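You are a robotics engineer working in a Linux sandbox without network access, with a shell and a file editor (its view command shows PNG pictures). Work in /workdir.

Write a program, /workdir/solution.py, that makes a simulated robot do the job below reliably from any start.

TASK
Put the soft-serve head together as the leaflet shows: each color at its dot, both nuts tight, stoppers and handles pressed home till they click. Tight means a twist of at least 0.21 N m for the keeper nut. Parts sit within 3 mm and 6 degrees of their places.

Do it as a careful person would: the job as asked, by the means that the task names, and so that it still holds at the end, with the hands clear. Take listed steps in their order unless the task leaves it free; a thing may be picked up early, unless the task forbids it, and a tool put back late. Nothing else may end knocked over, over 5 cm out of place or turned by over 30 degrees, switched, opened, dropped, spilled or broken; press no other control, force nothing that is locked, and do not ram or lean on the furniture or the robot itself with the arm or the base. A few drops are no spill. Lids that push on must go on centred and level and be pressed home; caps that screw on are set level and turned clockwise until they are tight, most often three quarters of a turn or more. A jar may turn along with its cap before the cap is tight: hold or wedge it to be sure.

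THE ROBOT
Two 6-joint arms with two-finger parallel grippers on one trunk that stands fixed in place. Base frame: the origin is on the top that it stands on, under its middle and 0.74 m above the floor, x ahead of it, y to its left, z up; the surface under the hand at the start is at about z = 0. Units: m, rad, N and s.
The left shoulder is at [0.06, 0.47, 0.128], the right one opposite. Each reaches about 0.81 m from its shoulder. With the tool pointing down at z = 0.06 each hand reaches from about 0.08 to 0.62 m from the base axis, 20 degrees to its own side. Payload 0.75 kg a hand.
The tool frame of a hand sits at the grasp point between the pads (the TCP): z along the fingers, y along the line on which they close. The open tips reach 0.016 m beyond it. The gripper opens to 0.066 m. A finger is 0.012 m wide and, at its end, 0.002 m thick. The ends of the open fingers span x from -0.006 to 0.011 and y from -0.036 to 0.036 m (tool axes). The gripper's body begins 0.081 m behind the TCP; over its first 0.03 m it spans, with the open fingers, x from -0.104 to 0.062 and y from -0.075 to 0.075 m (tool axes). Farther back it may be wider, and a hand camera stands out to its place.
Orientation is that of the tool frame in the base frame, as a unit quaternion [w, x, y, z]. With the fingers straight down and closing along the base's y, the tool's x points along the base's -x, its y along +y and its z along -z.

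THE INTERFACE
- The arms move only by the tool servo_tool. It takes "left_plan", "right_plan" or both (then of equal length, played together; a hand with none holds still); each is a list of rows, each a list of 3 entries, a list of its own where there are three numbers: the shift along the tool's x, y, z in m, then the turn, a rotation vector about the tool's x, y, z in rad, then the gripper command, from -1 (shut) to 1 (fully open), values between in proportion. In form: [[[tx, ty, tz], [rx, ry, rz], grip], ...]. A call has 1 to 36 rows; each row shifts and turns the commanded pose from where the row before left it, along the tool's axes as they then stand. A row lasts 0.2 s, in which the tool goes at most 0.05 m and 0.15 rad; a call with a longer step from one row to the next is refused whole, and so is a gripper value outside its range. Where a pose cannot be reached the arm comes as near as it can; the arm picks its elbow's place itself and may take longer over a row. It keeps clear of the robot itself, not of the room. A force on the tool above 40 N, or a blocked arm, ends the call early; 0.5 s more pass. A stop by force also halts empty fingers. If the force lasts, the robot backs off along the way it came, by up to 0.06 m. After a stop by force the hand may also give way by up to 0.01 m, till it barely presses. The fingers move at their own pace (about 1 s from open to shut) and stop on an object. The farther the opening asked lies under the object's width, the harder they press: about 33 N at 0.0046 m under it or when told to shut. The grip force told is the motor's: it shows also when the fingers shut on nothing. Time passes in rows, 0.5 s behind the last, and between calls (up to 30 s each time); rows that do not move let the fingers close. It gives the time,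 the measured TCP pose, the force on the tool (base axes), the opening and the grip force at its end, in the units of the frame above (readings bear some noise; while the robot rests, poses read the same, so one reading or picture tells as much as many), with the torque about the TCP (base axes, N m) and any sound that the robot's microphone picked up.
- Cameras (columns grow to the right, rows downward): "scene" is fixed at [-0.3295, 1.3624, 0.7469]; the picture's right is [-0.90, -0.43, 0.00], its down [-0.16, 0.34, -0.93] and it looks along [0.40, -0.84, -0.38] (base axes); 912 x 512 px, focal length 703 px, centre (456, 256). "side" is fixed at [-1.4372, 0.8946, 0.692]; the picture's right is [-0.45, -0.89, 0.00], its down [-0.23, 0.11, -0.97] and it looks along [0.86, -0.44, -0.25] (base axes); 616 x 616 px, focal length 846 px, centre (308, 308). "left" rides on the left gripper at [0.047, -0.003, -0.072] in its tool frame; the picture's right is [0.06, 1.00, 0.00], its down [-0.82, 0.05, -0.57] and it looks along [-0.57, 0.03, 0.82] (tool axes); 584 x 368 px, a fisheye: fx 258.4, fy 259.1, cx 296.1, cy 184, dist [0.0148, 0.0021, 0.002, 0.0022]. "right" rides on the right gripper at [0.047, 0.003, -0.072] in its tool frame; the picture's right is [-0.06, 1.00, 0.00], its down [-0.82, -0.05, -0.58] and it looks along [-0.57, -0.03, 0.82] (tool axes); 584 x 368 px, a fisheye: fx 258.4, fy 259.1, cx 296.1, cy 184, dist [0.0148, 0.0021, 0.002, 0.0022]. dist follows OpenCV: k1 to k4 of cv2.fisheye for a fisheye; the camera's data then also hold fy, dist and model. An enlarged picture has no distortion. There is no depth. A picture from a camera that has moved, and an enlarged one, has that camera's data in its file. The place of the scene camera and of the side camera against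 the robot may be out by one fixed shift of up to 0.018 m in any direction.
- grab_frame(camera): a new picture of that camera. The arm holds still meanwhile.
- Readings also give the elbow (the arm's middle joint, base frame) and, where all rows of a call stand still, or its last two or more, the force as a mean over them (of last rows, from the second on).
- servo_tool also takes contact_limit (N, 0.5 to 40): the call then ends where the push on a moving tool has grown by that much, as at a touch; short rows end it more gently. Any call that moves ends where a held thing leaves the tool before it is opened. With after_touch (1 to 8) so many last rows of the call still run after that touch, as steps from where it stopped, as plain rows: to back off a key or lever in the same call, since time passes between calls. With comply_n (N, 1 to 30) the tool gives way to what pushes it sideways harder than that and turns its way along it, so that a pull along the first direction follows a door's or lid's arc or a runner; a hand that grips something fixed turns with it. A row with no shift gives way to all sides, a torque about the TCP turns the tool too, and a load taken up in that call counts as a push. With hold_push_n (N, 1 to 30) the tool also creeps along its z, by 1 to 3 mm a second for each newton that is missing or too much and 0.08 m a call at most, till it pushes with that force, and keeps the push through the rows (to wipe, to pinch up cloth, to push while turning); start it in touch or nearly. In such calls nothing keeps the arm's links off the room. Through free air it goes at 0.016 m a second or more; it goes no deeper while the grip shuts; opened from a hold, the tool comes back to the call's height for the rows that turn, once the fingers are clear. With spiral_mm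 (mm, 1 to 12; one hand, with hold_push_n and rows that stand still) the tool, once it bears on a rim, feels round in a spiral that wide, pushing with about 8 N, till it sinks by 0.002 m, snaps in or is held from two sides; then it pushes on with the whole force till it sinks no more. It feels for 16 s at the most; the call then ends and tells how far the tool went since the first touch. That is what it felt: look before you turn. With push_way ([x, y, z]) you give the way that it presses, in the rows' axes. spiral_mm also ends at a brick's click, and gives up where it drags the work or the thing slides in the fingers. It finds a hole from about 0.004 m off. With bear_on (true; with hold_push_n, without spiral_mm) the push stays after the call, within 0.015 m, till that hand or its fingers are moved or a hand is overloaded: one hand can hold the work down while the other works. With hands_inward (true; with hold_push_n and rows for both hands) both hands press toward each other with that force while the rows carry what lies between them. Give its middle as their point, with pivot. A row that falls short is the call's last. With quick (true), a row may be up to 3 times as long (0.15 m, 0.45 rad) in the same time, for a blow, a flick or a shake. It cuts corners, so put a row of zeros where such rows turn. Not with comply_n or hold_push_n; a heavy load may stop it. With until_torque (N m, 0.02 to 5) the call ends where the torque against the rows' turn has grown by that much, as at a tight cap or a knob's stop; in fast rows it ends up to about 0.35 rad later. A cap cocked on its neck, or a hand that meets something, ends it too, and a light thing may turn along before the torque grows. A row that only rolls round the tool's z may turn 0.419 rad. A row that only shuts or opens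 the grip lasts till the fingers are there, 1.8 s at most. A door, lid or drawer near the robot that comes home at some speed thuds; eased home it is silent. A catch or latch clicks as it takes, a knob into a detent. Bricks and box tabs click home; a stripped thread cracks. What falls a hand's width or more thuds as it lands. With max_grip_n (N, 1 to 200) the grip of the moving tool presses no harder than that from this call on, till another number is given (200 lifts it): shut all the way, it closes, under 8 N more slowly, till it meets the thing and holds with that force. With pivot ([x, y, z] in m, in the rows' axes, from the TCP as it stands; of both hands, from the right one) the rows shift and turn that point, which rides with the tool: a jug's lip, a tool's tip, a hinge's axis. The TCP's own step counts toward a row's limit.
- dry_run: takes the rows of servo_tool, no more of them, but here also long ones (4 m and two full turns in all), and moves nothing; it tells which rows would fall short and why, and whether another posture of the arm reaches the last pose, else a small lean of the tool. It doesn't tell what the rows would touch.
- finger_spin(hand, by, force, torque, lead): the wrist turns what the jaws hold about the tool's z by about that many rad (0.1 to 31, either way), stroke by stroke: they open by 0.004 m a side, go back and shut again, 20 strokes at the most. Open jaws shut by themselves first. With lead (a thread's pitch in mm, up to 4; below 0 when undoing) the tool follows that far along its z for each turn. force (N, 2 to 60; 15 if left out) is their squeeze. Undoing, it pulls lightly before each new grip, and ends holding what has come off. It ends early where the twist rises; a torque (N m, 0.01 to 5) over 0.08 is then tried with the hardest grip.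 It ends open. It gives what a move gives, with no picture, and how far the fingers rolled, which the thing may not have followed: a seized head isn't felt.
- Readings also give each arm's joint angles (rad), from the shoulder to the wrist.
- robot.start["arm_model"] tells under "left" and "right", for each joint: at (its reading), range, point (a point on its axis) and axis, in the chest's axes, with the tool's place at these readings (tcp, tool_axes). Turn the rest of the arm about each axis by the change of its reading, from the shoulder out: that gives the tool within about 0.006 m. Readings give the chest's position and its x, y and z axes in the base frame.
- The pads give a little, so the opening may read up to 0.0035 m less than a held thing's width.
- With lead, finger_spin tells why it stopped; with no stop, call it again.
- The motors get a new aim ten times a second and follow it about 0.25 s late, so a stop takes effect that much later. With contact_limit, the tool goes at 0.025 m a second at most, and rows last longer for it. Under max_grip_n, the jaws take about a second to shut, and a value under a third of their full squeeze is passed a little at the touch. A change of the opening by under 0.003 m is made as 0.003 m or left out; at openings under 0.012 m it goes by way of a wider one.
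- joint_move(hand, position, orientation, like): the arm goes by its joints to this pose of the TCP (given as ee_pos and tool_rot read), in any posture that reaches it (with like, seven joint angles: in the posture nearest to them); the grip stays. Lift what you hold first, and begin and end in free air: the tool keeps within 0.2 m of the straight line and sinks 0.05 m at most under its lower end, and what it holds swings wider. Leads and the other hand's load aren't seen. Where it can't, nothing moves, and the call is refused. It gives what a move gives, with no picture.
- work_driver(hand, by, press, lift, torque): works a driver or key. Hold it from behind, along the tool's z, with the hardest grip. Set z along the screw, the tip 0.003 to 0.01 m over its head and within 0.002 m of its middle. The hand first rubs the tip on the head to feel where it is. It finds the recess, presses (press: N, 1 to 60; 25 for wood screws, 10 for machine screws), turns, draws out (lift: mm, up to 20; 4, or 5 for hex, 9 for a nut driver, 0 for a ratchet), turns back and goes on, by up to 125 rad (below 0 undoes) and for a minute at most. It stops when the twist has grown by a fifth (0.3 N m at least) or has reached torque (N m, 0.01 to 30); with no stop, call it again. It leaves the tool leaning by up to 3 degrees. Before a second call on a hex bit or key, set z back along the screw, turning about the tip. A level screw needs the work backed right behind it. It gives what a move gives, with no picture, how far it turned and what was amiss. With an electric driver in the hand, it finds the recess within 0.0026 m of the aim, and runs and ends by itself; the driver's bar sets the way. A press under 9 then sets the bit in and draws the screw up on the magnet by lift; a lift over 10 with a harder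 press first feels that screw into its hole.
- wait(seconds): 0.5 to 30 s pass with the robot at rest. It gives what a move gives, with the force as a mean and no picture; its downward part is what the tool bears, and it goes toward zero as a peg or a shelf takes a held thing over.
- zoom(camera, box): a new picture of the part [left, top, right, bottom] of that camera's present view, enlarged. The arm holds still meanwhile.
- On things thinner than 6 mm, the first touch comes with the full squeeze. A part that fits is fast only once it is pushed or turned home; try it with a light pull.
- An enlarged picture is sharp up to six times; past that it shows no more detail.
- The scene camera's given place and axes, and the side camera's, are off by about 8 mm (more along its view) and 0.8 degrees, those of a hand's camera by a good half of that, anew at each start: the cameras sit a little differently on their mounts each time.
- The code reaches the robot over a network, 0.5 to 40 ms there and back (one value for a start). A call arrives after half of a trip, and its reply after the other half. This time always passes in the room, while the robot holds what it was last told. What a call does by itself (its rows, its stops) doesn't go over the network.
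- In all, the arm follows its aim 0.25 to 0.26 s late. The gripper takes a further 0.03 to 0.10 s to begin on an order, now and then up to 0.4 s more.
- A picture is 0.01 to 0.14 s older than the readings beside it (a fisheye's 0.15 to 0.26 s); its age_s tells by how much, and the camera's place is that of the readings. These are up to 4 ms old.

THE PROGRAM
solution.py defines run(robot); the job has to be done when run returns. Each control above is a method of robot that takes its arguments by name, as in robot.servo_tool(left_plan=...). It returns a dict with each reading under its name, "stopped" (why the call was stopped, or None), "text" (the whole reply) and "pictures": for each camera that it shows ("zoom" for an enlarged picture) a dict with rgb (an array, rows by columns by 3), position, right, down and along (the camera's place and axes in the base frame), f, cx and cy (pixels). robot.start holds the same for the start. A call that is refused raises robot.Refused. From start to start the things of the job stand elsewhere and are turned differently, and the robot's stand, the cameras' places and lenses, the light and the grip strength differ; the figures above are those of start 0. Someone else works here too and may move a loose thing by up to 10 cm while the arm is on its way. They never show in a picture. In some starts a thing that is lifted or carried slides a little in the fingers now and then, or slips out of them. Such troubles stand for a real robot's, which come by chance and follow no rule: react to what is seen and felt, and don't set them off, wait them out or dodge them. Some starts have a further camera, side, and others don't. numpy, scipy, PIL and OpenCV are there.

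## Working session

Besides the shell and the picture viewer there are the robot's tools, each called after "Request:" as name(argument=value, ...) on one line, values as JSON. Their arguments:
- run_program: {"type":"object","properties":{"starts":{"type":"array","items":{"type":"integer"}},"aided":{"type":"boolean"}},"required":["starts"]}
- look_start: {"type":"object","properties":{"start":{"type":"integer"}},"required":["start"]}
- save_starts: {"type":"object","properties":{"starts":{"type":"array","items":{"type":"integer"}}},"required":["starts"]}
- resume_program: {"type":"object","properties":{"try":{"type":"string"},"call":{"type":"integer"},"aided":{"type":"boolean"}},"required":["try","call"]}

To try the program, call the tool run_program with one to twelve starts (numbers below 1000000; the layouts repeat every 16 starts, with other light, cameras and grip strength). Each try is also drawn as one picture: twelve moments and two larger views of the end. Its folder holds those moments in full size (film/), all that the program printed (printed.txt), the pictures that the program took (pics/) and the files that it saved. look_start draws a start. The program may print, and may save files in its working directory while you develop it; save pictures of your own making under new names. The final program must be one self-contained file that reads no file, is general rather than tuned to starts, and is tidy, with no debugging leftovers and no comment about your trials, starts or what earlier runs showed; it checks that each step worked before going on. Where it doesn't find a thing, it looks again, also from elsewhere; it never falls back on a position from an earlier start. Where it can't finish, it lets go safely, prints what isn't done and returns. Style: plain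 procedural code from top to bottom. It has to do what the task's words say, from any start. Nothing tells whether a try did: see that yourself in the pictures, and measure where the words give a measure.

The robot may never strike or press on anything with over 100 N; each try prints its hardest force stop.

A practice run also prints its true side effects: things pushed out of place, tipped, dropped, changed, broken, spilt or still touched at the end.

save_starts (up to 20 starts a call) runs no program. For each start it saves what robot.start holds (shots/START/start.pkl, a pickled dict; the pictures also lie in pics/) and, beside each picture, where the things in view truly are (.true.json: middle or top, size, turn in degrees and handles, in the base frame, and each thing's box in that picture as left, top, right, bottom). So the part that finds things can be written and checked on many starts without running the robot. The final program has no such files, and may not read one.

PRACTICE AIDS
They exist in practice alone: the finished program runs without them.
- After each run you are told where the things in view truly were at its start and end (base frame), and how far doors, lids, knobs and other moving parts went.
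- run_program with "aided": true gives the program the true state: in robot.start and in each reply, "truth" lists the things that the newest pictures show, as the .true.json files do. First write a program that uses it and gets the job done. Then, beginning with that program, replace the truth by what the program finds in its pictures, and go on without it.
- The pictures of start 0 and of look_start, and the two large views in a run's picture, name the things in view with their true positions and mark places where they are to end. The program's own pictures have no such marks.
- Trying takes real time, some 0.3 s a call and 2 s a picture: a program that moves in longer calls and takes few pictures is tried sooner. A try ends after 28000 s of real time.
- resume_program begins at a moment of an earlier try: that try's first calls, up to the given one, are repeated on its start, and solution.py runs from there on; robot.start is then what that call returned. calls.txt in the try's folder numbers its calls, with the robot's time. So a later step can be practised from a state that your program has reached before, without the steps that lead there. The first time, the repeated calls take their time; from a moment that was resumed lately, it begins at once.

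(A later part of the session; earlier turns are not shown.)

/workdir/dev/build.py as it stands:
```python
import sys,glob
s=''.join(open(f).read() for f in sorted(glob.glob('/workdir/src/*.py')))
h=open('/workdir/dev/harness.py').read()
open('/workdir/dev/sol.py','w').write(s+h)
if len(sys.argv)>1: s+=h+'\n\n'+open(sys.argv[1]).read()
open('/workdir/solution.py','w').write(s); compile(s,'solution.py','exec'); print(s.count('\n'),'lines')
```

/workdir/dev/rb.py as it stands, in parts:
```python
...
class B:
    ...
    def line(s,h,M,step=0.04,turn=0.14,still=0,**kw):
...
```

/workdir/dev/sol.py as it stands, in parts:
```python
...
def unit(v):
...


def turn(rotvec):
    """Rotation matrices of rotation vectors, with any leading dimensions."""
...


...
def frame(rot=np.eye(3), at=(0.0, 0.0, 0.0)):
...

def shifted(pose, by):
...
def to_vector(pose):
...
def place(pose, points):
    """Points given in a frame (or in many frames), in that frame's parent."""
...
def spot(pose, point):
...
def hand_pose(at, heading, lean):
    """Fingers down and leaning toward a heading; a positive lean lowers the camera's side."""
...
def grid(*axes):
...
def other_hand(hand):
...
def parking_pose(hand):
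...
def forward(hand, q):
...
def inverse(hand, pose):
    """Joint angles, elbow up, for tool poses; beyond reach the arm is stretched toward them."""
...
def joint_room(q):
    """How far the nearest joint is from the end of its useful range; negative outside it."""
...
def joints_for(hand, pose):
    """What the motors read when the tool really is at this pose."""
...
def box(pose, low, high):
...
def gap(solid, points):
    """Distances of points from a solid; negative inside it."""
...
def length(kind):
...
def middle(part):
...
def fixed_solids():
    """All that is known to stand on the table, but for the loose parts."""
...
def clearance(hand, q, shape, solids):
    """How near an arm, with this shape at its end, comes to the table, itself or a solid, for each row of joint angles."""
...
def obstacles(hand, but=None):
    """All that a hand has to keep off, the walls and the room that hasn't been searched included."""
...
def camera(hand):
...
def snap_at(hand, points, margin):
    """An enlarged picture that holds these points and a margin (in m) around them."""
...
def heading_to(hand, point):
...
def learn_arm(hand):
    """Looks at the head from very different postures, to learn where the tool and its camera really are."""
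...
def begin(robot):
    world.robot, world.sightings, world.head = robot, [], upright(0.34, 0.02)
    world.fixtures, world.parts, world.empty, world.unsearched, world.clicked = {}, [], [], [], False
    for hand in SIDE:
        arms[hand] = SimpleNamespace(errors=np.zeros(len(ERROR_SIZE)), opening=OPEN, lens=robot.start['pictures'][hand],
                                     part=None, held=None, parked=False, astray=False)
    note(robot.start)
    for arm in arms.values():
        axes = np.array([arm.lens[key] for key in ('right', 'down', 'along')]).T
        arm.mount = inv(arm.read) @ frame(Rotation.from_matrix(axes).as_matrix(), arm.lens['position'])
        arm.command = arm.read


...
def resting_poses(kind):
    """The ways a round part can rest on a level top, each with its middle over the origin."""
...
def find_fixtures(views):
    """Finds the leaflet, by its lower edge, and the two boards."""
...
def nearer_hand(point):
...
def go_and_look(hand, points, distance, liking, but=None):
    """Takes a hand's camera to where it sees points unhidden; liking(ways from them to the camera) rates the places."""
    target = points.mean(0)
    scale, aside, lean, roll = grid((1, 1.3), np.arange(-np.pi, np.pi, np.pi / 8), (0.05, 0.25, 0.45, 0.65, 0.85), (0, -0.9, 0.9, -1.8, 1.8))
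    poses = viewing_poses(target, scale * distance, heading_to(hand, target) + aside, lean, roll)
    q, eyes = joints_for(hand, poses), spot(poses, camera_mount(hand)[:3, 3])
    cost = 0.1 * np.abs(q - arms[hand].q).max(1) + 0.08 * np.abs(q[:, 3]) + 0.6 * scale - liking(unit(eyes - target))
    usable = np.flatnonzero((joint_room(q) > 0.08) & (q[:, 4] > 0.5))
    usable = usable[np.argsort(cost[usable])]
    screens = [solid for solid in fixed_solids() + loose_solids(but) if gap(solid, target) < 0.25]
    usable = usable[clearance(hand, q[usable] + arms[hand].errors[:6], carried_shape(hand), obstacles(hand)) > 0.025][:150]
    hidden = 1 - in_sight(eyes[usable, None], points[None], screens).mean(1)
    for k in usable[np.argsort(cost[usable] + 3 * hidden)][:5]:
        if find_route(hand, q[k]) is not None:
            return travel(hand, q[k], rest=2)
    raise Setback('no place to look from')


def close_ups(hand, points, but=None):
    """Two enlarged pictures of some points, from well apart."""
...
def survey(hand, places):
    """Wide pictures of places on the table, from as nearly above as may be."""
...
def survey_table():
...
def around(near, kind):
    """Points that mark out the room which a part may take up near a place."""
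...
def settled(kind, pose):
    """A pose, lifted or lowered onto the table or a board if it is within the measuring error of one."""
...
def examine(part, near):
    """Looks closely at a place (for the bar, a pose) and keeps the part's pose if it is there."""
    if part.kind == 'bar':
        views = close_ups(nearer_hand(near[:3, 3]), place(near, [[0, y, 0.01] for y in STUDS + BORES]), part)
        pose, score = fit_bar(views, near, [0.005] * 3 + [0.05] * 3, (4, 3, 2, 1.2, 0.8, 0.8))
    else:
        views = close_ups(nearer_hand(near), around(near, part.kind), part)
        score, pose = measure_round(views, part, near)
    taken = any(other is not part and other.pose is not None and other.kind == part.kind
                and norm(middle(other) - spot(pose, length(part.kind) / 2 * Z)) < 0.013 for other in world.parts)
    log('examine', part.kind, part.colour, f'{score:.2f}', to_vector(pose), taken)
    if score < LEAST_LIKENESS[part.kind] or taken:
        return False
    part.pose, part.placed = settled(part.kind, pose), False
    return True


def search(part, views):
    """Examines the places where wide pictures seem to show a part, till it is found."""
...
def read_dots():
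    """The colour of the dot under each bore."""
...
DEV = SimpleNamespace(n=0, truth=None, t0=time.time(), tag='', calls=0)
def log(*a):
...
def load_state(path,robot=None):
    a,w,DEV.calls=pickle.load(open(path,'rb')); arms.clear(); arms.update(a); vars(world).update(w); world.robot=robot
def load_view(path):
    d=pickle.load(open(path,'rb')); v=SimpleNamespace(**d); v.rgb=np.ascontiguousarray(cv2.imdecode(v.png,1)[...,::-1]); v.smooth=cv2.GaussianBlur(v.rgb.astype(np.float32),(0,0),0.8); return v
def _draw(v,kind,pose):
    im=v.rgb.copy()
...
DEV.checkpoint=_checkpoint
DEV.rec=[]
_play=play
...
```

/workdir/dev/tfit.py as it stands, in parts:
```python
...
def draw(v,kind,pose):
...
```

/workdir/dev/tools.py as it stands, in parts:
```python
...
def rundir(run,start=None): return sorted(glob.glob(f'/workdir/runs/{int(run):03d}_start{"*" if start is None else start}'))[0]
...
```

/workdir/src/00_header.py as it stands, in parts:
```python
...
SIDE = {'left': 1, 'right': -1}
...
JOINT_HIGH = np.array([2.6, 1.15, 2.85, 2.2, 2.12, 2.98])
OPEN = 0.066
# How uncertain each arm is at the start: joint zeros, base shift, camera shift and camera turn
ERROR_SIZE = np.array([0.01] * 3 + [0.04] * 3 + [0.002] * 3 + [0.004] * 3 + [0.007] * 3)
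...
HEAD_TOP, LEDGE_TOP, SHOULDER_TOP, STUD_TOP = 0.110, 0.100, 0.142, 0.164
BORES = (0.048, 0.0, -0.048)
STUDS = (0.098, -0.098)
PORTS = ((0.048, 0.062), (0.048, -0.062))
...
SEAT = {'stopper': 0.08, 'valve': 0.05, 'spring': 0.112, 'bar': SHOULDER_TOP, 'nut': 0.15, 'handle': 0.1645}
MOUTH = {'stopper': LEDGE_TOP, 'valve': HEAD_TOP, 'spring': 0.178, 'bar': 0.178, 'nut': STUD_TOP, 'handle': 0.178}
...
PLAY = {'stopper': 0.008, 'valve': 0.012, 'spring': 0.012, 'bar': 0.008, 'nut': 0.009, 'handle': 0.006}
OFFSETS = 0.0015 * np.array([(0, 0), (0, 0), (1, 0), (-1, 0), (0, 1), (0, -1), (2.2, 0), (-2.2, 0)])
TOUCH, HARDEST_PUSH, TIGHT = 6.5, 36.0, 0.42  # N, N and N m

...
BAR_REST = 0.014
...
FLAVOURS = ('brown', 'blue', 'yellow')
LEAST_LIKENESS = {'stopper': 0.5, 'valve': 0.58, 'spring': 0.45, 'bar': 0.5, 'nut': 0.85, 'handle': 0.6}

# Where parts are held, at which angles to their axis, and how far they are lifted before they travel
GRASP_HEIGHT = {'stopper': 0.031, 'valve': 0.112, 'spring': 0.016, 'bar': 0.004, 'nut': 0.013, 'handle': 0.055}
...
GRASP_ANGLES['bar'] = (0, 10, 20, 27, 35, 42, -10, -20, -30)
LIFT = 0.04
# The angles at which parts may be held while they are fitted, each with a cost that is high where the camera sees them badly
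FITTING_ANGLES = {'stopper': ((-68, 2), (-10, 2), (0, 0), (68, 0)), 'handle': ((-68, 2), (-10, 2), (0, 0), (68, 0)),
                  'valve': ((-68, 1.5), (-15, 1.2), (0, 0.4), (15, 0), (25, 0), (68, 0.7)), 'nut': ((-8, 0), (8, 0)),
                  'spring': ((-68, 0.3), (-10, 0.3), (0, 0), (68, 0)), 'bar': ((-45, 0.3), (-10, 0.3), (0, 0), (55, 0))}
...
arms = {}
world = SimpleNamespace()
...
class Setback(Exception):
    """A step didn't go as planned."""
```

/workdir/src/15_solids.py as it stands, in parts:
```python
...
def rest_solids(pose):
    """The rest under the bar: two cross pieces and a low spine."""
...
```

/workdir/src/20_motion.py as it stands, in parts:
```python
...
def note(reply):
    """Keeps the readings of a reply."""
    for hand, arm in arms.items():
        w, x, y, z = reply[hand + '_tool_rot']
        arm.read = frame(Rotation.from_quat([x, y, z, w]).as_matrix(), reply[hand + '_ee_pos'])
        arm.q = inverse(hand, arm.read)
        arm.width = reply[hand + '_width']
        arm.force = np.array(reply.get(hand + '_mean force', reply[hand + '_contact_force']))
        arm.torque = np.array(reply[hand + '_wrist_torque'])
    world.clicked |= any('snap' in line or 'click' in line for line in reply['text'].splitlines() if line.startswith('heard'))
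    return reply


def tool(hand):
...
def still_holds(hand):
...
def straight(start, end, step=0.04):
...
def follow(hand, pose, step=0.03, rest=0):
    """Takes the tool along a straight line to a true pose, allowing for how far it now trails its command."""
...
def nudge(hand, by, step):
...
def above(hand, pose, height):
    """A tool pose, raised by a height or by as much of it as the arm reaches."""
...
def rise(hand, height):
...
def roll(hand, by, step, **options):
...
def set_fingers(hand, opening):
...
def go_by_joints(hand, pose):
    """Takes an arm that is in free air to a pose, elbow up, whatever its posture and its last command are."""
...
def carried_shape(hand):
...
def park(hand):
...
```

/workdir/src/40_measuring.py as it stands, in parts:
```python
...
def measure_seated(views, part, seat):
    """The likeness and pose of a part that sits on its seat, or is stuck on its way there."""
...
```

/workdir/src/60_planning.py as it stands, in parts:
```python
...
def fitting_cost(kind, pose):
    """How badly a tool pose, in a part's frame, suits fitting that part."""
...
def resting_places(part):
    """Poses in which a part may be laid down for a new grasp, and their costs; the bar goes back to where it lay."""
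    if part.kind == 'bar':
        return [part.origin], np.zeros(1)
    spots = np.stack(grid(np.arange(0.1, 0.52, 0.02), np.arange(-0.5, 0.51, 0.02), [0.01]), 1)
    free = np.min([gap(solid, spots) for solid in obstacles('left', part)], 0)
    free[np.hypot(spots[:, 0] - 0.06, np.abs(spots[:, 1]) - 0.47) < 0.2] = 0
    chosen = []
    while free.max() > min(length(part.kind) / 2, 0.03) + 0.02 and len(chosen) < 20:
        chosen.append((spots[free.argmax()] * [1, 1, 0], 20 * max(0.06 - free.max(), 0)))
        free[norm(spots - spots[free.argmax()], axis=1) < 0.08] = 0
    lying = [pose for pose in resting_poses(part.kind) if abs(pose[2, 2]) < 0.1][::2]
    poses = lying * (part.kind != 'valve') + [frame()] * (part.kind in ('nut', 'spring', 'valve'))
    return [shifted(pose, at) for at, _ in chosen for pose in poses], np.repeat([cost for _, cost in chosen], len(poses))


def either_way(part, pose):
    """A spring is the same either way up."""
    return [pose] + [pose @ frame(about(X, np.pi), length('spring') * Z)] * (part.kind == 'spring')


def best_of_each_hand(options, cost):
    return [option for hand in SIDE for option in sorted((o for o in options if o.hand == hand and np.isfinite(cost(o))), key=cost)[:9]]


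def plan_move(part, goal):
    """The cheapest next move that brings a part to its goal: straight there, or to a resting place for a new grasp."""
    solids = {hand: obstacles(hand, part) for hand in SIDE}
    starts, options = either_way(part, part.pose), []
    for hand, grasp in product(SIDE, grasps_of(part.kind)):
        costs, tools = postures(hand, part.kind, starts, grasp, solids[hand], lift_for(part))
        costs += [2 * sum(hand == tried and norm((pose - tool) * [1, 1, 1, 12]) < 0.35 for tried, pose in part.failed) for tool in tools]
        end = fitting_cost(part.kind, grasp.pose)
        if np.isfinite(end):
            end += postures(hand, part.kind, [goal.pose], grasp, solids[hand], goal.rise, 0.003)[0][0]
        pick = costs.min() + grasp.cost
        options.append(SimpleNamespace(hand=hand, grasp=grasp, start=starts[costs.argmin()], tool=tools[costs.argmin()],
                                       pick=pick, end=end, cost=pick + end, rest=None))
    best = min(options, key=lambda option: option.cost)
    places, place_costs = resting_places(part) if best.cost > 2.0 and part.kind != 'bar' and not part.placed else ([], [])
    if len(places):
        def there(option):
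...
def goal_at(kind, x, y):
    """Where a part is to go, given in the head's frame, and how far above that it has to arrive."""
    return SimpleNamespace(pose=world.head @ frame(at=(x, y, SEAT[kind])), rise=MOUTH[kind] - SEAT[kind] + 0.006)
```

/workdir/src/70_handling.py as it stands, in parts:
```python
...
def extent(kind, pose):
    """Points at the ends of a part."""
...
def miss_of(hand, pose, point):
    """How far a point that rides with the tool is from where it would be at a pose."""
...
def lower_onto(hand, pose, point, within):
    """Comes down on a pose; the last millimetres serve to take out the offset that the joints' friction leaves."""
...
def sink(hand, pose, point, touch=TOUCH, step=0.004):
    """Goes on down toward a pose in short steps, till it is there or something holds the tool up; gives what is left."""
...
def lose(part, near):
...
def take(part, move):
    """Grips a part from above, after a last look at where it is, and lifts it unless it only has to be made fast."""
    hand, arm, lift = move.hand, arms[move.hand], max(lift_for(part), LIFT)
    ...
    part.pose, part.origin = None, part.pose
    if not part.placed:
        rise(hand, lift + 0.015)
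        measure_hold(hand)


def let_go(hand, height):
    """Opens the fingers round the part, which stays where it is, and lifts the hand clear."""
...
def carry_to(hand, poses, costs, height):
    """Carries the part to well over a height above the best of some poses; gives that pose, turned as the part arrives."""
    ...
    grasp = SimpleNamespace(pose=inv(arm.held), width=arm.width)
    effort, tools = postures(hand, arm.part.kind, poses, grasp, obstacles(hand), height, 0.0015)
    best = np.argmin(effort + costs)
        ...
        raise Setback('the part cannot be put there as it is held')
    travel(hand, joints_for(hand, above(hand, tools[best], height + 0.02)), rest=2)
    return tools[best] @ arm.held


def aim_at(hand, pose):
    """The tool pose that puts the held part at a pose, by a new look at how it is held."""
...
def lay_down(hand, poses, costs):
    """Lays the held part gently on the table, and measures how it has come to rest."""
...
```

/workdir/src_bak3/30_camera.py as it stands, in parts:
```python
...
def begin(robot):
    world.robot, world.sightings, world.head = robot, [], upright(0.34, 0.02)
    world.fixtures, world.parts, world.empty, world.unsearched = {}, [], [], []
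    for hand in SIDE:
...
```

```bash
cd /workdir && python3 - <<'EOF'
def sub(path, old, new, count=1):
    s=open(path).read()
    assert s.count(old)>=1, (path, old)
    assert count!=1 or s.count(old)==1, (path, old, s.count(old))
    open(path,'w').write(s.replace(old,new))
H='src/00_header.py'
sub(H,"TOUCH, HARDEST_PUSH, TIGHT = 6.5, 36.0, 0.42  # N, N and N m","""FASTENED = ('stopper', 'nut', 'handle')
TOUCH, TIGHT = 6.5, 0.42  # readings in N and N m, which include the joints' friction""")
sub(H,"OPEN = 0.066\n","STIFFNESS = np.array([70, 290, 330, 63, 120, 8])  # N m per rad\nOPEN = 0.066\n")
sub(H,"'nut': 0.85, 'handle': 0.6}\n","'nut': 0.85, 'handle': 0.6}\nSEATED_LIKENESS = {'stopper': 0.1, 'valve': 0.1, 'spring': 0.1, 'bar': 0.1, 'nut': 0.1, 'handle': 0.1}\n")
M='src/20_motion.py'
sub(M,'''    """Keeps the readings of a reply."""
''','''    """Keeps the readings of a reply; a click means that the held part has gone home."""
    clicked = any('snap' in line or 'click' in line for line in reply['text'].splitlines() if line.startswith('heard'))
''')
sub(M,'''    world.clicked |= any('snap' in line or 'click' in line for line in reply['text'].splitlines() if line.startswith('heard'))
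''','''        if clicked and arm.part is not None and arm.part.kind != 'nut':
            arm.part.fast = True
''')
sub('src/30_camera.py',"world.fixtures, world.parts, world.empty, world.unsearched, world.clicked = {}, [], [], [], False","world.fixtures, world.parts, world.empty, world.unsearched = {}, [], [], []")
L='src/50_looking.py'
sub(L,'''    taken = any(other is not part and other.pose is not None and other.kind == part.kind
                and norm(middle(other) - spot(pose, length(part.kind) / 2 * Z)) < 0.013 for other in world.parts)
''','''    centre = spot(pose, length(part.kind) / 2 * Z)
    twins = [other for other in world.parts if other is not part and other.pose is not None and other.kind == part.kind]
    taken = any(norm(middle(twin) - centre) < 0.013 for twin in twins) or any(gap(solid, centre) < -0.005 for solid in fixed_solids())
''')
sub(L,'''    part.pose, part.placed = settled(part.kind, pose), False
''','''    part.pose, part.placed, part.fast = settled(part.kind, pose), False, False
''')
sub(L,"grid((1, 1.3), np.arange(-np.pi, np.pi, np.pi / 8)","grid((1, 1.3, 1.7), np.arange(-np.pi, np.pi, np.pi / 8)")
sub(L,"[:5]:","[:8]:")
P='src/60_planning.py'
sub(P,'''    chosen = []
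    while free.max() > min(length(part.kind) / 2, 0.03) + 0.02 and len(chosen) < 20:
        chosen.append((spots[free.argmax()] * [1, 1, 0], 20 * max(0.06 - free.max(), 0)))
        free[norm(spots - spots[free.argmax()], axis=1) < 0.08] = 0
    lying = [pose for pose in resting_poses(part.kind) if abs(pose[2, 2]) < 0.1][::2]
    poses = lying * (part.kind != 'valve') + [frame()] * (part.kind in ('nut', 'spring', 'valve'))
    return [shifted(pose, at) for at, _ in chosen for pose in poses], np.repeat([cost for _, cost in chosen], len(poses))
''','''    lying = [pose for pose in resting_poses(part.kind) if abs(pose[2, 2]) < 0.1][::2]
    standing = [frame()] * (part.kind in ('nut', 'spring', 'valve'))
    poses, costs = [], []
    while free.max() > 0.035 and len(poses) < 200:
        at, room = spots[free.argmax()], free.max()
        here = [shifted(pose, at * [1, 1, 0]) for pose in standing + lying * bool(room > length(part.kind) / 2 + 0.02)]
        poses, costs = poses + here, costs + [20 * max(0.06 - room, 0)] * len(here)
        free[norm(spots - at, axis=1) < 0.08] = 0
    return poses, np.array(costs)
''')
T='src/70_handling.py'
sub(T,'''    if not part.placed:
        rise(hand, lift + 0.015)
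''','''    if not part.placed:
        part.fast = False
        rise(hand, lift + 0.015)
''')
EOF
cat > src/75_fitting.py <<'EOF'


# ---------------------------------------------------------------- fitting parts

def insert(hand, goal):
    """Lowers the held part into its place; where it catches on the rim, lifts it and tries a little to the side."""
    arm, kind = arms[hand], arms[hand].part.kind
    depth = MOUTH[kind] - SEAT[kind]
    seat = carry_to(hand, [goal.pose], 0, goal.rise)
    aside = unit(tool(hand)[:3, 1] * [1, 1, 0])
    for offset in OFFSETS @ [np.cross(aside, Z), aside]:
        aim, foot = shifted(aim_at(hand, seat), offset), arm.held[:3, 3]
        if np.isinf(fitting_cost(kind, inv(arm.held))):
            raise Setback('the part has swung round in the fingers')
        lower_onto(hand, shifted(aim, (depth + 0.002) * Z), foot, 0.0006)
        left = sink(hand, aim, foot)
        if kind == 'valve' and 0.002 < left < depth - 0.008:
            left = sink(hand, aim, foot, 2 * TOUCH)
        if left < PLAY[kind]:
            return
        DEV.look(hand, 'blocked')
        rise(hand, goal.rise + 0.012 - left)
    raise Setback('the part does not go in')


def press_home(hand):
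    """Pushes straight down, a few newtons harder each time, till the click; then takes the load off the arm."""
    arm = arms[hand]
    start, unloaded = tool(hand), shifted(arm.command, 0.005 * Z)
    trace = []
    for _ in range(25):
        trace.append(f'{-miss_of(hand, start, 0 * Z)[2] * 1000:.1f}/{norm((tool(hand) - start)[:2, 3]) * 1000:.1f}/{arm.force[2]:.0f},{norm(arm.force[:2]):.0f}')
        if arm.part.fast or norm(miss_of(hand, start, 0 * Z)) > 0.012:
            break
        levers = (forward(hand, arm.q + 1e-4 * np.eye(6)) - forward(hand, arm.q))[:, :3, 3] / 1e-4
        more = np.append(-0.4 * arm.force[:2], 3.5)
        play(hand, [forward(hand, inverse(hand, arm.command) - levers @ more / STIFFNESS)])
    log('   press', *trace, arm.part.fast)
    play(hand, straight(arm.command, unloaded, 0.01))


def grip_anew(hand, goal):
    """Lets go of the nut, turns the wrist back and takes the nut again, with the tool along the stud."""
    set_fingers(hand, 0.038)
    roll(hand, -2.7 - arms[hand].q[5], 0.4)
    pose = tool(hand)
    follow(hand, frame(turn(np.cross(pose[:3, 2], -Z)) @ pose[:3, :3], goal.pose[:3, 3] + 0.025 * Z), step=0.002)
    set_fingers(hand, 0.0)


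def tighten(hand, goal):
    """Turns the nut clockwise, stroke by stroke, till the twist shows that it is tight."""
    arm = arms[hand]
    nudge(hand, 0.003 * Z, 0.004)
    turned = 0
    for stroke in range(14):
        if stroke or norm(tool(hand)[:2, 2]) > 0.035:
            grip_anew(hand, goal)
        free, before = arm.torque[2], arm.q[5]
        if not roll(hand, 2.7 - arm.q[5], 0.1, until_torque=0.1):
            twists = [0, 0]
            while arm.q[5] < 2.85 and len(twists) < 25:
                roll(hand, 0.04, 0.015)
                twists.append(arm.torque[2])
                if min(twists[-2:]) > TIGHT:
                    log('   tight', f'{turned + arm.q[5] - before:.1f}', np.round(twists, 2), (inverse(hand, arm.command) - arm.q)[5].round(3))
                    arm.part.fast = True
                    roll(hand, -0.07, 0.04)
                    return
            log('   creep', np.round(twists, 2))
        turned += arm.q[5] - before
        log('   stroke', f'{turned:.1f}', free, arm.torque[2], arm.width, (spot(inv(goal.pose), tool(hand)[:3, 3]) * 1000).round(1))


def seen_at(views, part, goal):
    """Whether pictures show a part at its goal, or stuck on its way there; if so, keeps its pose."""
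    score, pose = measure_seated(views, part, goal.pose)
    log('   check', part.kind, [v.n for v in views], f'{score:.2f}', ((pose - goal.pose)[:3, 3] * 1000).round(1), DEV.err(part, pose))
    DEV.draw(views[-1], part.kind, pose)
    if score < SEATED_LIKENESS[part.kind]:
        return False
    too_high = pose[2, 3] - SEAT[part.kind]
    part.fast &= too_high < 0.004
    part.pose, part.placed = pose, too_high < (PLAY[part.kind] if part.kind in FASTENED else 0.005)
    return True


def look_at_goal(part, goal):
    points = extent(part.kind, goal.pose)
    points[:, 2] = np.maximum(points[:, 2], HEAD_TOP + 0.003)
    return seen_at(close_ups(nearer_hand(goal.pose[:3, 3]), points, part), part, goal)


def is_done(part):
    return part.pose is not None and part.placed and (part.fast or part.kind not in FASTENED)


def fit(hand, goal):
    """Puts the held part in its place, makes it fast, lets go and looks whether it sits there."""
    part = arms[hand].part
    if not part.placed:
        insert(hand, goal)
    part.placed = True
    if part.kind == 'nut':
        tighten(hand, goal)
    elif part.kind in FASTENED:
        press_home(hand)
    let_go(hand, max(goal.rise + 0.01, 0.05))
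    fast = part.fast
    if not (seen_at([snap_at(hand, extent(part.kind, part.pose), 0.025)], part, goal) and is_done(part)):
        part.fast = fast
        lose(part, middle(part))
EOF
cat > src/80_start.py <<'EOF'


# ---------------------------------------------------------------- the job

def list_parts():
    """The parts, in the order in which they are easiest to find."""
    kinds = (('bar', ['metal']), ('valve', FLAVOURS), ('handle', FLAVOURS), ('stopper', ['red'] * 2), ('nut', ['black'] * 2), ('spring', ['coil'] * 3))
    return [SimpleNamespace(kind=kind, colour=colour, pose=None, last=None, failed=[], placed=False, fast=False, home=False)
            for kind, colours in kinds for colour in colours]


def list_steps(dots):
    """The leaflet's steps: kind, colour and place on the head. Of a kind, the place farthest from its board comes first."""
    return ([('stopper', 'red', port) for port in PORTS] + [('valve', colour, (0, y)) for colour, y in zip(dots[::-1], BORES[::-1])]
            + [('spring', 'coil', (0, y)) for y in BORES[::-1]] + [('bar', 'metal', (0, 0))] + [('nut', 'black', (0, y)) for y in STUDS]
            + [('handle', colour, (0, y)) for colour, y in zip(dots, BORES)])


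def get_ready():
    """Calibrates both arms on the head, and finds everything on the table."""
    for hand in sorted(SIDE, key=lambda hand: -SIDE[hand] * arms[hand].read[1, 3]):
        go_by_joints(hand, parking_pose(hand))
        arms[hand].parked = True
    world.unsearched = [box(np.eye(4), (0.0, -0.38, 0), (0.7, 0.38, 0.15)), box(np.eye(4), (0.22, -0.7, 0), (0.7, 0.7, 0.15)),
                        box(np.eye(4), (0.56, -0.3, 0), (0.7, 0.3, 0.27))]
    for hand in SIDE:
        if not arms[other_hand(hand)].parked:
            park(other_hand(hand))
        if not learn_arm(hand):
            raise Setback('the head cannot be seen')
    views = survey_table()
    find_fixtures(views)
    log('fixtures', [(round(float(sc), 2), to_vector(p)[[0, 1, 5]].round(3).tolist()) for sc, p in world.dbg])
    for part in world.parts:
        if search(part, views) and part.kind == 'bar' and part.pose[2, 3] > 0.7 * BAR_REST:
            world.fixtures['rest'] = rest_solids(part.pose)
    world.unsearched = []


def find_again(part, goal):
    """Looks for a part that has slipped, been moved or not been seen yet: round its last place, then everywhere."""
    world.empty = []
    if part.last is not None:
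        x, y, _ = part.last
        if norm(part.last[:2] - goal.pose[:2, 3]) < 0.05 and look_at_goal(part, goal):
            return
        world.unsearched = [box(np.eye(4), (x - 0.11, y - 0.11, 0), (x + 0.11, y + 0.11, length(part.kind) + 0.01))]
        if search(part, survey(nearer_hand(part.last), [(x - 0.04, y - 0.04), (x + 0.04, y - 0.04), (x, y + 0.05)])):
            return
    if not search(part, survey_table()):
        raise Setback('the part cannot be found')


def free_hands():
    """Gets the hands empty and into free air, whatever has gone wrong."""
    for hand, arm in arms.items():
        part = arm.part
        if part is not None:
            arm.part, near = None, spot(tool(hand) @ arm.held, length(part.kind) / 2 * Z)
            play(hand, [arm.command])
            if still_holds(hand) and not part.placed:
                arm.part = part
                rise(hand, np.clip(MOUTH[part.kind] + 0.02 - (tool(hand) @ arm.held)[2, 3], 0.02, 0.09))
                lay_down(hand, *resting_places(part))
                continue
            lose(part, near)
        if not arm.parked:
            set_fingers(hand, max(arm.opening, min(arm.width + 0.01, OPEN)))
            rise(hand, 0.05)


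def carry_out(kind, colour, x, y):
    """Does one step, taking the part anew as often as that is needed."""
    goal = goal_at(kind, x, y)
    part = min((part for part in world.parts if (part.kind, part.colour, part.home) == (kind, colour, False)),
               key=lambda part: 9 if part.pose is None else norm(middle(part) - goal.pose[:3, 3]))
    DEV.before(part, goal)
    troubled = False
    for _ in range(14):
        try:
            if troubled:
                free_hands()
            if part.pose is None:
                find_again(part, goal)
            world.unsearched, troubled = [], False
            if is_done(part):
                part.home = True
                DEV.after(part, goal)
                return
            move = plan_move(part, goal)
            DEV.plan(part, move)
            take(part, move)
            if move.rest is None:
                fit(move.hand, goal)
            else:
                lay_down(move.hand, [move.rest], 0)
        except (Setback, world.robot.Refused) as setback:
            log('!!', kind, colour, str(setback)[:200], 'call', DEV.all)
            troubled = True
    raise Setback(f'the {kind} could not be fitted')


def withdraw():
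    """Lets go safely, at the worst by setting a part down right under the hand, and takes the hands away."""
    for attempt in range(4):
        try:
            for hand, arm in arms.items():
                if arm.part is not None and attempt > 1:
                    sink(hand, shifted(tool(hand), -0.4 * Z), 0 * Z, step=0.008)
                    let_go(hand, 0.05)
            if attempt or any(arm.part is not None for arm in arms.values()):
                free_hands()
            for hand in SIDE:
                if not arms[hand].parked:
                    park(hand)
            return
        except (Setback, world.robot.Refused):
            continue


def run(robot):
    begin(robot)
    world.parts = list_parts()
    try:
        get_ready()
        for kind, colour, (x, y) in list_steps(read_dots()):
            DEV.checkpoint()
            carry_out(kind, colour, x, y)
    except (Setback, robot.Refused) as setback:
        print('Stopped:', setback)
    withdraw()
    left = [f'{part.colour} {part.kind}' for part in world.parts if not part.home]
    print('Not done: ' + ', '.join(left) if left else 'The head is assembled.')
EOF
python3 - <<'EOF'
s=open('/workdir/dev/harness.py').read()
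s=s.replace("DEV.rec=[]","""DEV.survey=False
def _probe(tag):
    def f(part,goal):
        if not DEV.survey: return
        keep=dict(vars(part)); DEV.tag=(tag,part.kind,part.colour,goal.pose); log('  probe',tag)
        try: look_at_goal(part,goal)
        except Setback as e: log('  probe failed',e)
        vars(part).update(keep); DEV.tag=''
    return f
DEV.before=_probe('empty'); DEV.after=_probe('full')
DEV.rec=[]""")
s=s.replace("vars(world).update(w); world.robot=robot","vars(world).update(w); world.robot=robot\n    for p in world.parts:\n        for k,x in (('fast',p.home),('placed',False),('last',None),('failed',[])): vars(p).setdefault(k,x)\n    for a in arms.values(): vars(a).setdefault('astray',False)")
open('/workdir/dev/harness.py','w').write(s)
EOF
cat > dev/ksim.py <<'EOF'
"""Kinematic run of the job from a saved state: tests planner, routes and looking places.  usage: ksim.py "[(run,start),..]" """
import sys; sys.path.insert(0,'/workdir/dev')
import sol; from sol import *
from tools import rundir
import os
out=[]; worst=[1,'']
def play(hand,poses,**o):
    a=arms[hand]; q=inverse(hand,np.array(poses)); a.command=a.read=poses[-1]; a.q=q[-1]; a.force=np.zeros(3)
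    f=sys._getframe(2).f_code.co_name
    if joint_room(q).min()<-.07: out.append(f'[room {f} {joint_room(q).min():.2f}]')
    a.width=a.opening if a.opening>0 else G['w']
    if f in('travel','move_freely'):
        c=clearance(hand,q+a.errors[:6],carried_shape(hand),obstacles(hand,a.part)).min()
        if c<worst[0]: worst[:]=[c,f]
    return True
G={}
sol.play=play; sol.log=lambda *a: out.append(' '.join(map(str,a))) if a[0]=='!!' else None
sol.snap_at=lambda *a: SimpleNamespace(n=0,camera=camera(a[0])); sol.DEV.draw=lambda *a:None; sol.DEV.view=SimpleNamespace(n=0)
sol.refit=lambda hand,part:(2,part.pose); sol.measure_hold=lambda h:None
def examine(part,near):
    sol.close_ups(nearer_hand(near if near.ndim==1 else near[:3,3]),around(near,part.kind) if near.ndim==1 else place(near,[[0,y,.01] for y in STUDS]),part); part.pose=G['rest']; return True
sol.examine=examine
def fast(hand,goal=None): arms[hand].part.fast=True
sol.press_home=fast; sol.tighten=fast
def seen_at(views,part,goal): part.pose=goal.pose; part.placed=True; return True
sol.seen_at=seen_at
def plan(part,m):
    G['w']=m.grasp.width; G['rest']=m.rest; g=m.grasp
    a=np.degrees(np.arctan2(-g.pose[2,0],-g.pose[2,2])) if abs(g.pose[2,1])<.5 else 999
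    out.append(f'{m.hand[0]}{a:.0f}/{np.degrees(np.arccos(-m.tool[2,2])):.0f}:{m.cost:.1f}'+('' if m.rest is None else f'>({m.rest[0,3]:.2f},{m.rest[1,3]:.2f}{",up" if m.rest[2,2]>.9 else ""})'))
sol.DEV.plan=plan; sol.DEV.survey=True; sol.DEV.after=lambda *a:None
def before(part,goal):
    try: keep=dict(vars(part)); look_at_goal(part,goal); vars(part).update(keep)
    except Setback: out.append('[no look]')
sol.DEV.before=before
for run,s in eval(sys.argv[1]):
    d=rundir(run,s); load_state(d+('/state0.pkl' if os.path.exists(d+'/state0.pkl') else '/state.pkl'),SimpleNamespace(Refused=KeyError)); world.unsearched=[]
    for a in arms.values(): a.command=a.read
    bar=[p for p in world.parts if p.kind=='bar'][0]; world.fixtures['rest']=rest_solids(bar.pose)
    print('==',s,to_vector(world.head)[[0,1,5]].round(3),[p.kind for p in world.parts if p.pose is None]); last=None; t0=time.process_time(); worst[0]=1
    for kind,colour,(x,y) in list_steps(['brown','blue','yellow']):
        if not any(p.kind==kind and p.colour==colour and not p.home and p.pose is not None for p in world.parts): continue
        out.append(kind[:3].upper() if kind!=last else '|'); last=kind
        try: carry_out(kind,colour,x,y)
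        except Setback as e:
            out.append('FAIL'); [setattr(a,'part',None) for a in arms.values()]
    print('  ',' '.join(out)[:1200],f'cpu {time.process_time()-t0:.0f} clear {worst[0]*1000:.0f}',flush=True); out.clear()
EOF
python3 dev/build.py exp/full.py && cd dev && (python3 ksim.py "[(21,0),(21,1),(21,3),(21,4),(21,5),(21,7),(21,8)]" > /tmp/k1.txt 2>&1 & python3 ksim.py "[(21,9),(21,10),(21,12),(11,2),(11,6),(11,13),(11,15)]" > /tmp/k2.txt 2>&1; wait; cat /tmp/k1.txt /tmp/k2.txt)
```

```text
1981 lines
== 0 [ 0.333 -0.001 -0.003] []
   STO r90/0:2.9>(0.09,-0.28) r45/45:2.0 | r52/38:2.1 VAL l25/25:0.3 | l15/15:0.1 | l15/15:0.1 SPR l25/23:0.5 | l15/15:0.3 | l0/0:0.1 BAR r20/20:0.4 NUT r0/0:0.8>(0.12,0.04,up) l0/0:0.2 | r0/0:0.2 HAN r60/27:1.6 | r60/27:1.9 | r110/24:2.6>(0.07,0.10) l45/42:1.1 cpu 39 clear 14
== 1 [ 0.333  0.099 -0.004] []
Traceback (most recent call last):
  File "/workdir/dev/ksim.py", line 44, in <module>
    try: carry_out(kind,colour,x,y)
         ~~~~~~~~~^^^^^^^^^^^^^^^^^
  File "/workdir/dev/sol.py", line 1841, in carry_out
    find_again(part, goal)
    ~~~~~~~~~~^^^^^^^^^^^^
  File "/workdir/dev/sol.py", line 1805, in find_again
    if search(part, survey(nearer_hand(part.last), [(x - 0.04, y - 0.04), (x + 0.04, y - 0.04), (x, y + 0.05)])):
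                    ~~~~~~^^^^^^^^^^^^^^^^^^^^^^^^^^^^^^^^^^^^^^^^^^^^^^^^^^^^^^^^^^^^^^^^^^^^^^^^^^^^^^^^^^^^^
  File "/workdir/dev/sol.py", line 1273, in survey
    views.append(snap(hand))
                 ~~~~^^^^^^
  File "/workdir/dev/sol.py", line 1917, in snap
    v=_snap(hand,box); os.makedirs('v',exist_ok=True); v.n=DEV.n; DEV.n+=1
  File "/workdir/dev/sol.py", line 565, in snap
    picture = world.robot.zoom(camera=hand, box=[float(edge) for edge in box])['pictures']['zoom']
              ^^^^^^^^^^^^^^^^
AttributeError: 'types.SimpleNamespace' object has no attribute 'zoom'
== 9 [ 0.329 -0.048  0.012] []
   STO r60/31:2.6 | r60/30:3.2 VAL l35/35:0.7 | l25/25:0.3 | l15/15:0.1 SPR l35/36:1.1 | l25/25:0.5 | l15/13:0.3 BAR r0/0:0.2 NUT r0/2:0.8>(0.14,0.06,up) l0/0:0.2 | r0/2:0.4 HAN r60/27:2.5 | r35/51:1.0 | r45/40:1.1 cpu 29 clear 10
== 10 [ 0.275 -0.05  -0.003] []
   STO r90/0:3.4>(0.09,-0.26) r60/30:2.0 | r999/0:4.2>(0.38,-0.49) r60/30:2.0 VAL l25/25:0.6 | l15/15:0.3 | l15/15:0.1 SPR r-60/30:1.7 | l15/14:0.3 | l0/0:0.2 BAR r0/0:0.2 NUT r15/13:0.9>(0.10,0.10,up) l0/0:0.2 | r0/30:0.4 HAN r60/38:1.8 | r35/52:1.0 | r-110/8:2.0>(0.15,0.08) l52/35:1.1 cpu 41 clear 6
== 12 [ 0.327 -0.1    0.006] []
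   STO r52/49:2.5 | r999/43:6.4>(0.09,-0.24) r60/30:1.8 VAL l45/45:1.2 | l35/35:0.7 | l25/25:0.2 SPR r0/0:0.1 | r15/15:0.3 | l52/38:1.4 BAR r10/18:1.8 NUT r0/3:0.6 | r0/2:0.2 HAN r90/18:2.2>(0.11,-0.06) l45/42:1.1 | r60/27:1.9 | r90/3:2.3>(0.13,0.07) r60/27:1.4 cpu 31 clear 8
== 2 [0.274 0.05  0.001] []
   STO r90/0:2.9>(0.32,-0.50) r45/45:2.0 | r45/45:2.3 VAL l15/15:0.1 | l15/15:0.1 | l15/15:0.1 SPR l0/1:0.2 | l0/1:0.1 | l15/15:0.4 BAR l10/10:0.4 NUT r0/2:0.9>(0.10,-0.10,up) l0/0:0.4 | r0/1:0.2 HAN r35/35:0.5 | r45/42:0.9 | r52/35:1.0 cpu 36 clear 13
== 6 [0.279 0.052 0.   ] []
   STO r60/30:2.0 | r60/30:2.0 VAL l15/15:0.1 | l15/15:0.1 | l15/15:0.1 SPR r15/33:0.5 | l0/1:0.1 | l60/30:1.9 BAR l0/0:0.2 NUT r15/13:0.9>(0.10,0.12,up) l0/0:0.2 | r0/0:0.2 HAN r35/35:0.5 | r25/25:0.3 | r15/15:0.1 cpu 30 clear 8
== 13 [ 0.329  0.05  -0.001] []
   STO r60/31:1.4 | r15/15:0.4 VAL l15/15:0.1 | l15/15:0.1 | l15/15:0.1 SPR l45/45:1.9 | l0/1:0.2 | l45/44:1.6 BAR l0/1:0.2 NUT r0/0:0.8>(0.12,0.04,up) l0/0:0.3 | r0/0:0.3 HAN r90/6:2.0>(0.17,-0.21) r45/42:0.8 | r45/42:1.6 | r45/32:0.9 cpu 25 clear 11
== 15 [0.331 0.001 0.003] []
   STO r90/0:3.9>(0.08,-0.13) l60/30:2.5 | r0/1:0.3 VAL l25/25:0.3 | l15/15:0.1 | l15/15:0.1 SPR r15/15:0.3 | l52/37:1.5 | l15/15:0.5 BAR l0/16:1.7 NUT r0/0:0.8>(0.14,0.00,up) l0/0:0.2 | r0/0:0.2 HAN r60/29:2.2 | r15/15:0.1 | r45/42:1.2 cpu 32 clear 13
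```

```bash
cd /workdir && python3 - <<'EOF'
s=open('dev/ksim.py').read()
s=s.replace("G['w']=m.grasp.width;","G['w']=m.grasp.width; G['pose']=part.pose;")
s=s.replace("sol.DEV.plan=plan;","sol.find_again=lambda part,goal:setattr(part,'pose',G['pose']); sol.DEV.plan=plan;")
open('dev/ksim.py','w').write(s)
EOF
cd dev && (python3 ksim.py "[(21,1),(21,3),(21,4)]" > /tmp/k1.txt 2>&1 & python3 ksim.py "[(21,5),(21,7),(21,8)]" > /tmp/k2.txt 2>&1; wait; cat /tmp/k1.txt /tmp/k2.txt)
```

```text
== 1 [ 0.333  0.099 -0.004] []
   STO l-90/11:3.7>(0.40,0.49) l60/30:2.0 | r60/30:2.3 VAL l15/15:0.1 | l15/15:0.1 | l15/15:0.1 SPR l25/25:0.8 | l0/1:0.1 | l0/1:0.1 BAR l0/1:0.2 NUT r0/1:0.8>(0.16,-0.04,up) l0/0:0.2 | r0/1:1.3 !! nut black the part cannot be put there as it is held call 0 r0/1:1.3 !! nut black the part cannot be put there as it is held call 0 r0/1:1.3 !! nut black the part cannot be put there as it is held call 0 r0/1:1.3 !! nut black the part cannot be put there as it is held call 0 r0/1:1.3 !! nut black the part cannot be put there as it is held call 0 r0/1:1.3 !! nut black the part cannot be put there as it is held call 0 r0/1:1.3 !! nut black the part cannot be put there as it is held call 0 r0/1:1.3 !! nut black the part cannot be put there as it is held call 0 r0/1:1.3 !! nut black the part cannot be put there as it is held call 0 r0/1:1.3 !! nut black the part cannot be put there as it is held call 0 r0/1:1.3 !! nut black the part cannot be put there as it is held call 0 r0/1:1.3 !! nut black the part cannot be put there as it is held call 0 r0/1:1.3 !! nut black the part cannot be put there as it is held call 0 r0/1:1.3 !! nut black the part cannot be put there as it is held call 0 FAIL HAN  cpu 89 clear 10
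== 3 [0.322 0.002 0.002] []
   STO r45/45:2.4 | r-90/0:2.9>(0.38,-0.49) r60/30:2.0 VAL l25/25:0.3 | l15/15:0.1 | l15/15:0.1 SPR r15/29:0.5 | l15/15:0.4 | l0/2:0.2 BAR r10/10:0.2 NUT r0/1:0.8>(0.10,0.06,up) l0/0:0.2 | r0/0:0.2 HAN r-110/26:4.8>(0.25,-0.36) r45/42:1.0 | r35/51:3.0 | r-90/12:2.6>(0.07,0.08) l52/35:1.1 cpu 49 clear 5
== 4 [ 0.331 -0.001  0.003] []
   STO r-90/0:2.8>(0.36,-0.49) r45/45:2.0 | r60/32:1.9 VAL l25/25:0.3 | l15/15:0.1 | l15/15:0.1 SPR r25/25:1.1 | l15/14:0.3 | l0/2:0.1 BAR r10/10:0.2 NUT r15/13:0.9>(0.10,0.12,up) l0/0:0.2 | r0/2:0.4 HAN r90/12:2.5>(0.09,-0.17) r52/35:1.0 | r-60/27:3.2 | r45/42:1.0 cpu 36 clear 11
== 5 [0.332 0.101 0.002] []
   STO r60/30:2.6 | r45/46:1.3 VAL l15/15:0.1 | l15/15:0.1 | l15/15:0.1 SPR r35/35:0.8 | l0/1:0.3 | l0/1:0.1 BAR l0/0:0.2 NUT r0/0:0.7>(0.12,-0.06,up) l0/0:0.2 | r0/2:1.2>(0.10,0.10,up) l0/0:0.7 HAN r52/35:1.1 | r52/46:1.2 | r35/52:1.0 cpu 29 clear 5
== 7 [ 0.324 -0.003 -0.001] []
   STO r45/45:2.8 | r60/30:2.2 VAL l25/25:0.3 | l15/15:0.1 | l15/15:0.1 SPR r15/15:0.2 | l15/15:0.3 | l0/0:0.1 BAR l10/10:0.2 NUT r15/15:0.9>(0.10,0.12,up) l0/0:0.2 | r0/1:0.3 HAN r60/27:1.2 | r52/45:1.5 | r52/32:1.2 cpu 31 clear 13
== 8 [ 0.279 -0.047  0.002] []
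   STO r60/30:1.9 | r90/0:2.5>(0.09,-0.22) r60/30:1.8 VAL l25/25:0.5 | l15/15:0.2 | l15/15:0.1 SPR r-60/30:1.6 | l15/14:0.4 | r0/1:0.2 BAR r0/0:0.7 NUT r90/0:9.6>(0.49,-0.25) r90/0:9.5>(0.49,-0.32) r90/0:9.6>(0.10,-0.09) r90/0:9.5>(0.49,-0.50) r90/0:9.5>(0.10,-0.21) l-45/45:2.6>(0.38,0.42,up) l0/0:0.2 | r0/2:0.2 HAN r60/27:1.7 | r35/52:0.9 | r45/47:1.1 cpu 45 clear 11
```

```bash
cd /workdir && python3 - <<'EOF'
def sub(path, old, new, count=1):
    s=open(path).read()
    assert s.count(old)>=1, (path, old)
    assert count!=1 or s.count(old)==1, (path, old, s.count(old))
    open(path,'w').write(s.replace(old,new))
P='src/60_planning.py'
sub(P,'''def best_of_each_hand(options, cost):
    return [option for hand in SIDE for option in sorted((o for o in options if o.hand == hand and np.isfinite(cost(o))), key=cost)[:9]]
''','''def distinct(options, cost):
    """Of the options that differ only in the depth of the grasp, the cheapest."""
    possible = sorted((option for option in options if np.isfinite(cost(option))), key=cost, reverse=True)
    return {(option.hand, option.grasp.pose[:3, :3].tobytes()): option for option in possible}.values()
''')
sub(P,"best_of_each_hand(","distinct(",2)
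sub(P,'''        end = fitting_cost(part.kind, grasp.pose)
''','''        end = fitting_cost(part.kind, grasp.pose) if hand in goal.hands else np.inf
''')
sub(P,'''    """Where a part is to go, given in the head's frame, and how far above that it has to arrive."""
    return SimpleNamespace(pose=world.head @ frame(at=(x, y, SEAT[kind])), rise=MOUTH[kind] - SEAT[kind] + 0.006)
''','''    """Where a part is to go, given in the head's frame, how far above that it has to arrive, and which hands may fit it."""
    pose = world.head @ frame(at=(x, y, SEAT[kind]))
    hands = [hand for hand in SIDE if kind != 'nut' or nut_reach(hand, pose) > 0]
    return SimpleNamespace(pose=pose, rise=MOUTH[kind] - SEAT[kind] + 0.009, hands=hands or [nearer_hand(pose[:3, 3])])


def nut_reach(hand, seat):
    """The room that an arm's joints have left while it stands straight over a nut."""
    return joint_room(joints_for(hand, hand_pose(seat[:3, 3] + TURNING_HEIGHT * Z, heading_to(hand, seat[:3, 3]), 0)))
''')
H='src/00_header.py'
sub(H,"'nut': ((-8, 0), (8, 0)),","'nut': ((-22, 1.2), (-3, 0), (3, 0), (22, 0.8)),")
sub(H,"LIFT = 0.04\n","LIFT = 0.04\nTURNING_HEIGHT = 0.025  # of the TCP over a nut's seat\n")
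F='src/75_fitting.py'
sub(F,'''def grip_anew(hand, goal):
    """Lets go of the nut, turns the wrist back and takes the nut again, with the tool along the stud."""
    set_fingers(hand, 0.038)
    roll(hand, -2.7 - arms[hand].q[5], 0.4)
    pose = tool(hand)
    follow(hand, frame(turn(np.cross(pose[:3, 2], -Z)) @ pose[:3, :3], goal.pose[:3, 3] + 0.025 * Z), step=0.002)
    set_fingers(hand, 0.0)
''','''def leans(hand):
    return norm(tool(hand)[:2, 2]) > 0.035


def line_up(hand, goal):
    pose = tool(hand)
    follow(hand, frame(turn(np.cross(pose[:3, 2], -Z)) @ pose[:3, :3], goal.pose[:3, 3] + TURNING_HEIGHT * Z), step=0.002)


def grip_anew(hand, goal):
    """Lets go of the nut, turns the wrist back and takes the nut again, with the tool along the stud."""
    set_fingers(hand, 0.038)
    if leans(hand):
        line_up(hand, goal)
    roll(hand, -2.7 - arms[hand].q[5], 0.4)
    line_up(hand, goal)
    set_fingers(hand, 0.0)
''')
sub(F,"if stroke or norm(tool(hand)[:2, 2]) > 0.035:","if stroke or leans(hand):")
T='src/70_handling.py'
sub(T,"obstacles(hand), height, 0.0015)","obstacles(hand), height - 0.004, 0.0015)")
sub(T,"above(hand, tools[best], height + 0.02)","above(hand, tools[best], height + 0.017)")
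EOF
python3 dev/build.py exp/full.py && cd dev && (python3 ksim.py "[(21,1),(21,5),(21,3)]" > /tmp/k1.txt 2>&1 & python3 ksim.py "[(21,8),(21,12),(11,15)]" > /tmp/k2.txt 2>&1; wait; cat /tmp/k1.txt /tmp/k2.txt)
```

```text
2001 lines
== 1 [ 0.333  0.099 -0.004] []
   STO l-90/11:3.7>(0.40,0.49) l60/30:2.0 | r60/30:2.3 VAL l15/15:0.1 | l15/15:0.1 | l15/15:0.1 SPR l25/25:0.8 | l0/1:0.1 | l0/1:0.1 BAR l0/1:0.2 NUT r0/1:0.8>(0.16,-0.04,up) l0/0:0.2 | r15/14:0.9 HAN r60/29:2.5 | r60/29:1.9 | !! handle yellow no grasp can be found call 0 !! handle yellow no grasp can be found call 0 [room rise -0.13] !! handle yellow no grasp can be found call 0 !! handle yellow no grasp can be found call 0 !! handle yellow no grasp can be found call 0 !! handle yellow no grasp can be found call 0 !! handle yellow no grasp can be found call 0 !! handle yellow no grasp can be found call 0 !! handle yellow no grasp can be found call 0 !! handle yellow no grasp can be found call 0 !! handle yellow no grasp can be found call 0 !! handle yellow no grasp can be found call 0 !! handle yellow no grasp can be found call 0 !! handle yellow no grasp can be found call 0 FAIL cpu 82 clear 10
== 5 [0.332 0.101 0.002] []
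   STO r60/30:2.6 | r45/46:1.3 VAL l15/15:0.1 | l15/15:0.1 | l15/15:0.1 SPR r35/35:0.8 | l0/1:0.3 | l0/1:0.1 BAR l0/0:0.2 NUT r0/0:0.7>(0.12,-0.06,up) l0/0:0.2 | r15/13:0.9 HAN r52/35:1.1 | r52/46:1.2 | r35/52:1.0 cpu 24 clear 9
== 3 [0.322 0.002 0.002] []
   STO r45/45:2.4 | r-90/0:2.9>(0.38,-0.49) r60/30:2.0 VAL l25/25:0.3 | l15/15:0.1 | l15/15:0.1 SPR r15/29:0.5 | l15/15:0.4 | l0/2:0.2 BAR r10/10:0.2 NUT r0/1:0.8>(0.10,0.06,up) l0/0:0.2 | r0/0:0.2 HAN r-110/26:12.4>(0.15,-0.12) r52/35:1.1 | r35/51:3.0 | r-90/12:10.1>(0.39,-0.53) r45/42:1.0 cpu 47 clear 5
== 8 [ 0.279 -0.047  0.002] []
   STO r60/30:1.9 | r90/0:2.5>(0.09,-0.22) r60/30:1.8 VAL l25/25:0.6 | l15/15:0.2 | l15/15:0.1 SPR r-60/30:1.6 | l15/14:0.4 | r0/1:0.3 BAR r0/0:0.7 NUT r-45/45:2.1>(0.10,-0.08,up) l0/0:0.2 | r0/2:0.2 HAN r60/27:1.7 | r35/52:0.9 | r45/47:1.1 cpu 34 clear 6
== 12 [ 0.327 -0.1    0.006] []
   STO r52/49:2.5 | r999/43:6.4>(0.15,-0.30) r60/30:1.8 VAL l45/45:1.2 | l35/35:0.7 | l25/25:0.2 SPR r0/0:0.1 | r15/15:0.3 | l52/38:1.4 BAR r10/18:1.8 NUT r0/3:0.7 | r0/2:0.2 HAN r90/18:4.4>(0.21,-0.22) r60/27:1.2 | r60/27:1.9 | r-75/12:2.8>(0.13,0.15) r60/27:1.3 cpu 34 clear 8
== 15 [0.331 0.001 0.003] []
   STO r90/0:3.9>(0.08,-0.13) l60/30:2.5 | r0/1:0.3 VAL l25/25:0.3 | l15/15:0.1 | l15/15:0.1 SPR r15/15:0.3 | l52/37:1.5 | l15/15:0.5 BAR l0/16:1.7 NUT r0/0:0.8>(0.14,0.00,up) l0/0:0.2 | r0/0:0.2 HAN r60/29:2.2 | r15/15:0.1 | r45/42:1.2 cpu 34 clear 13
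```

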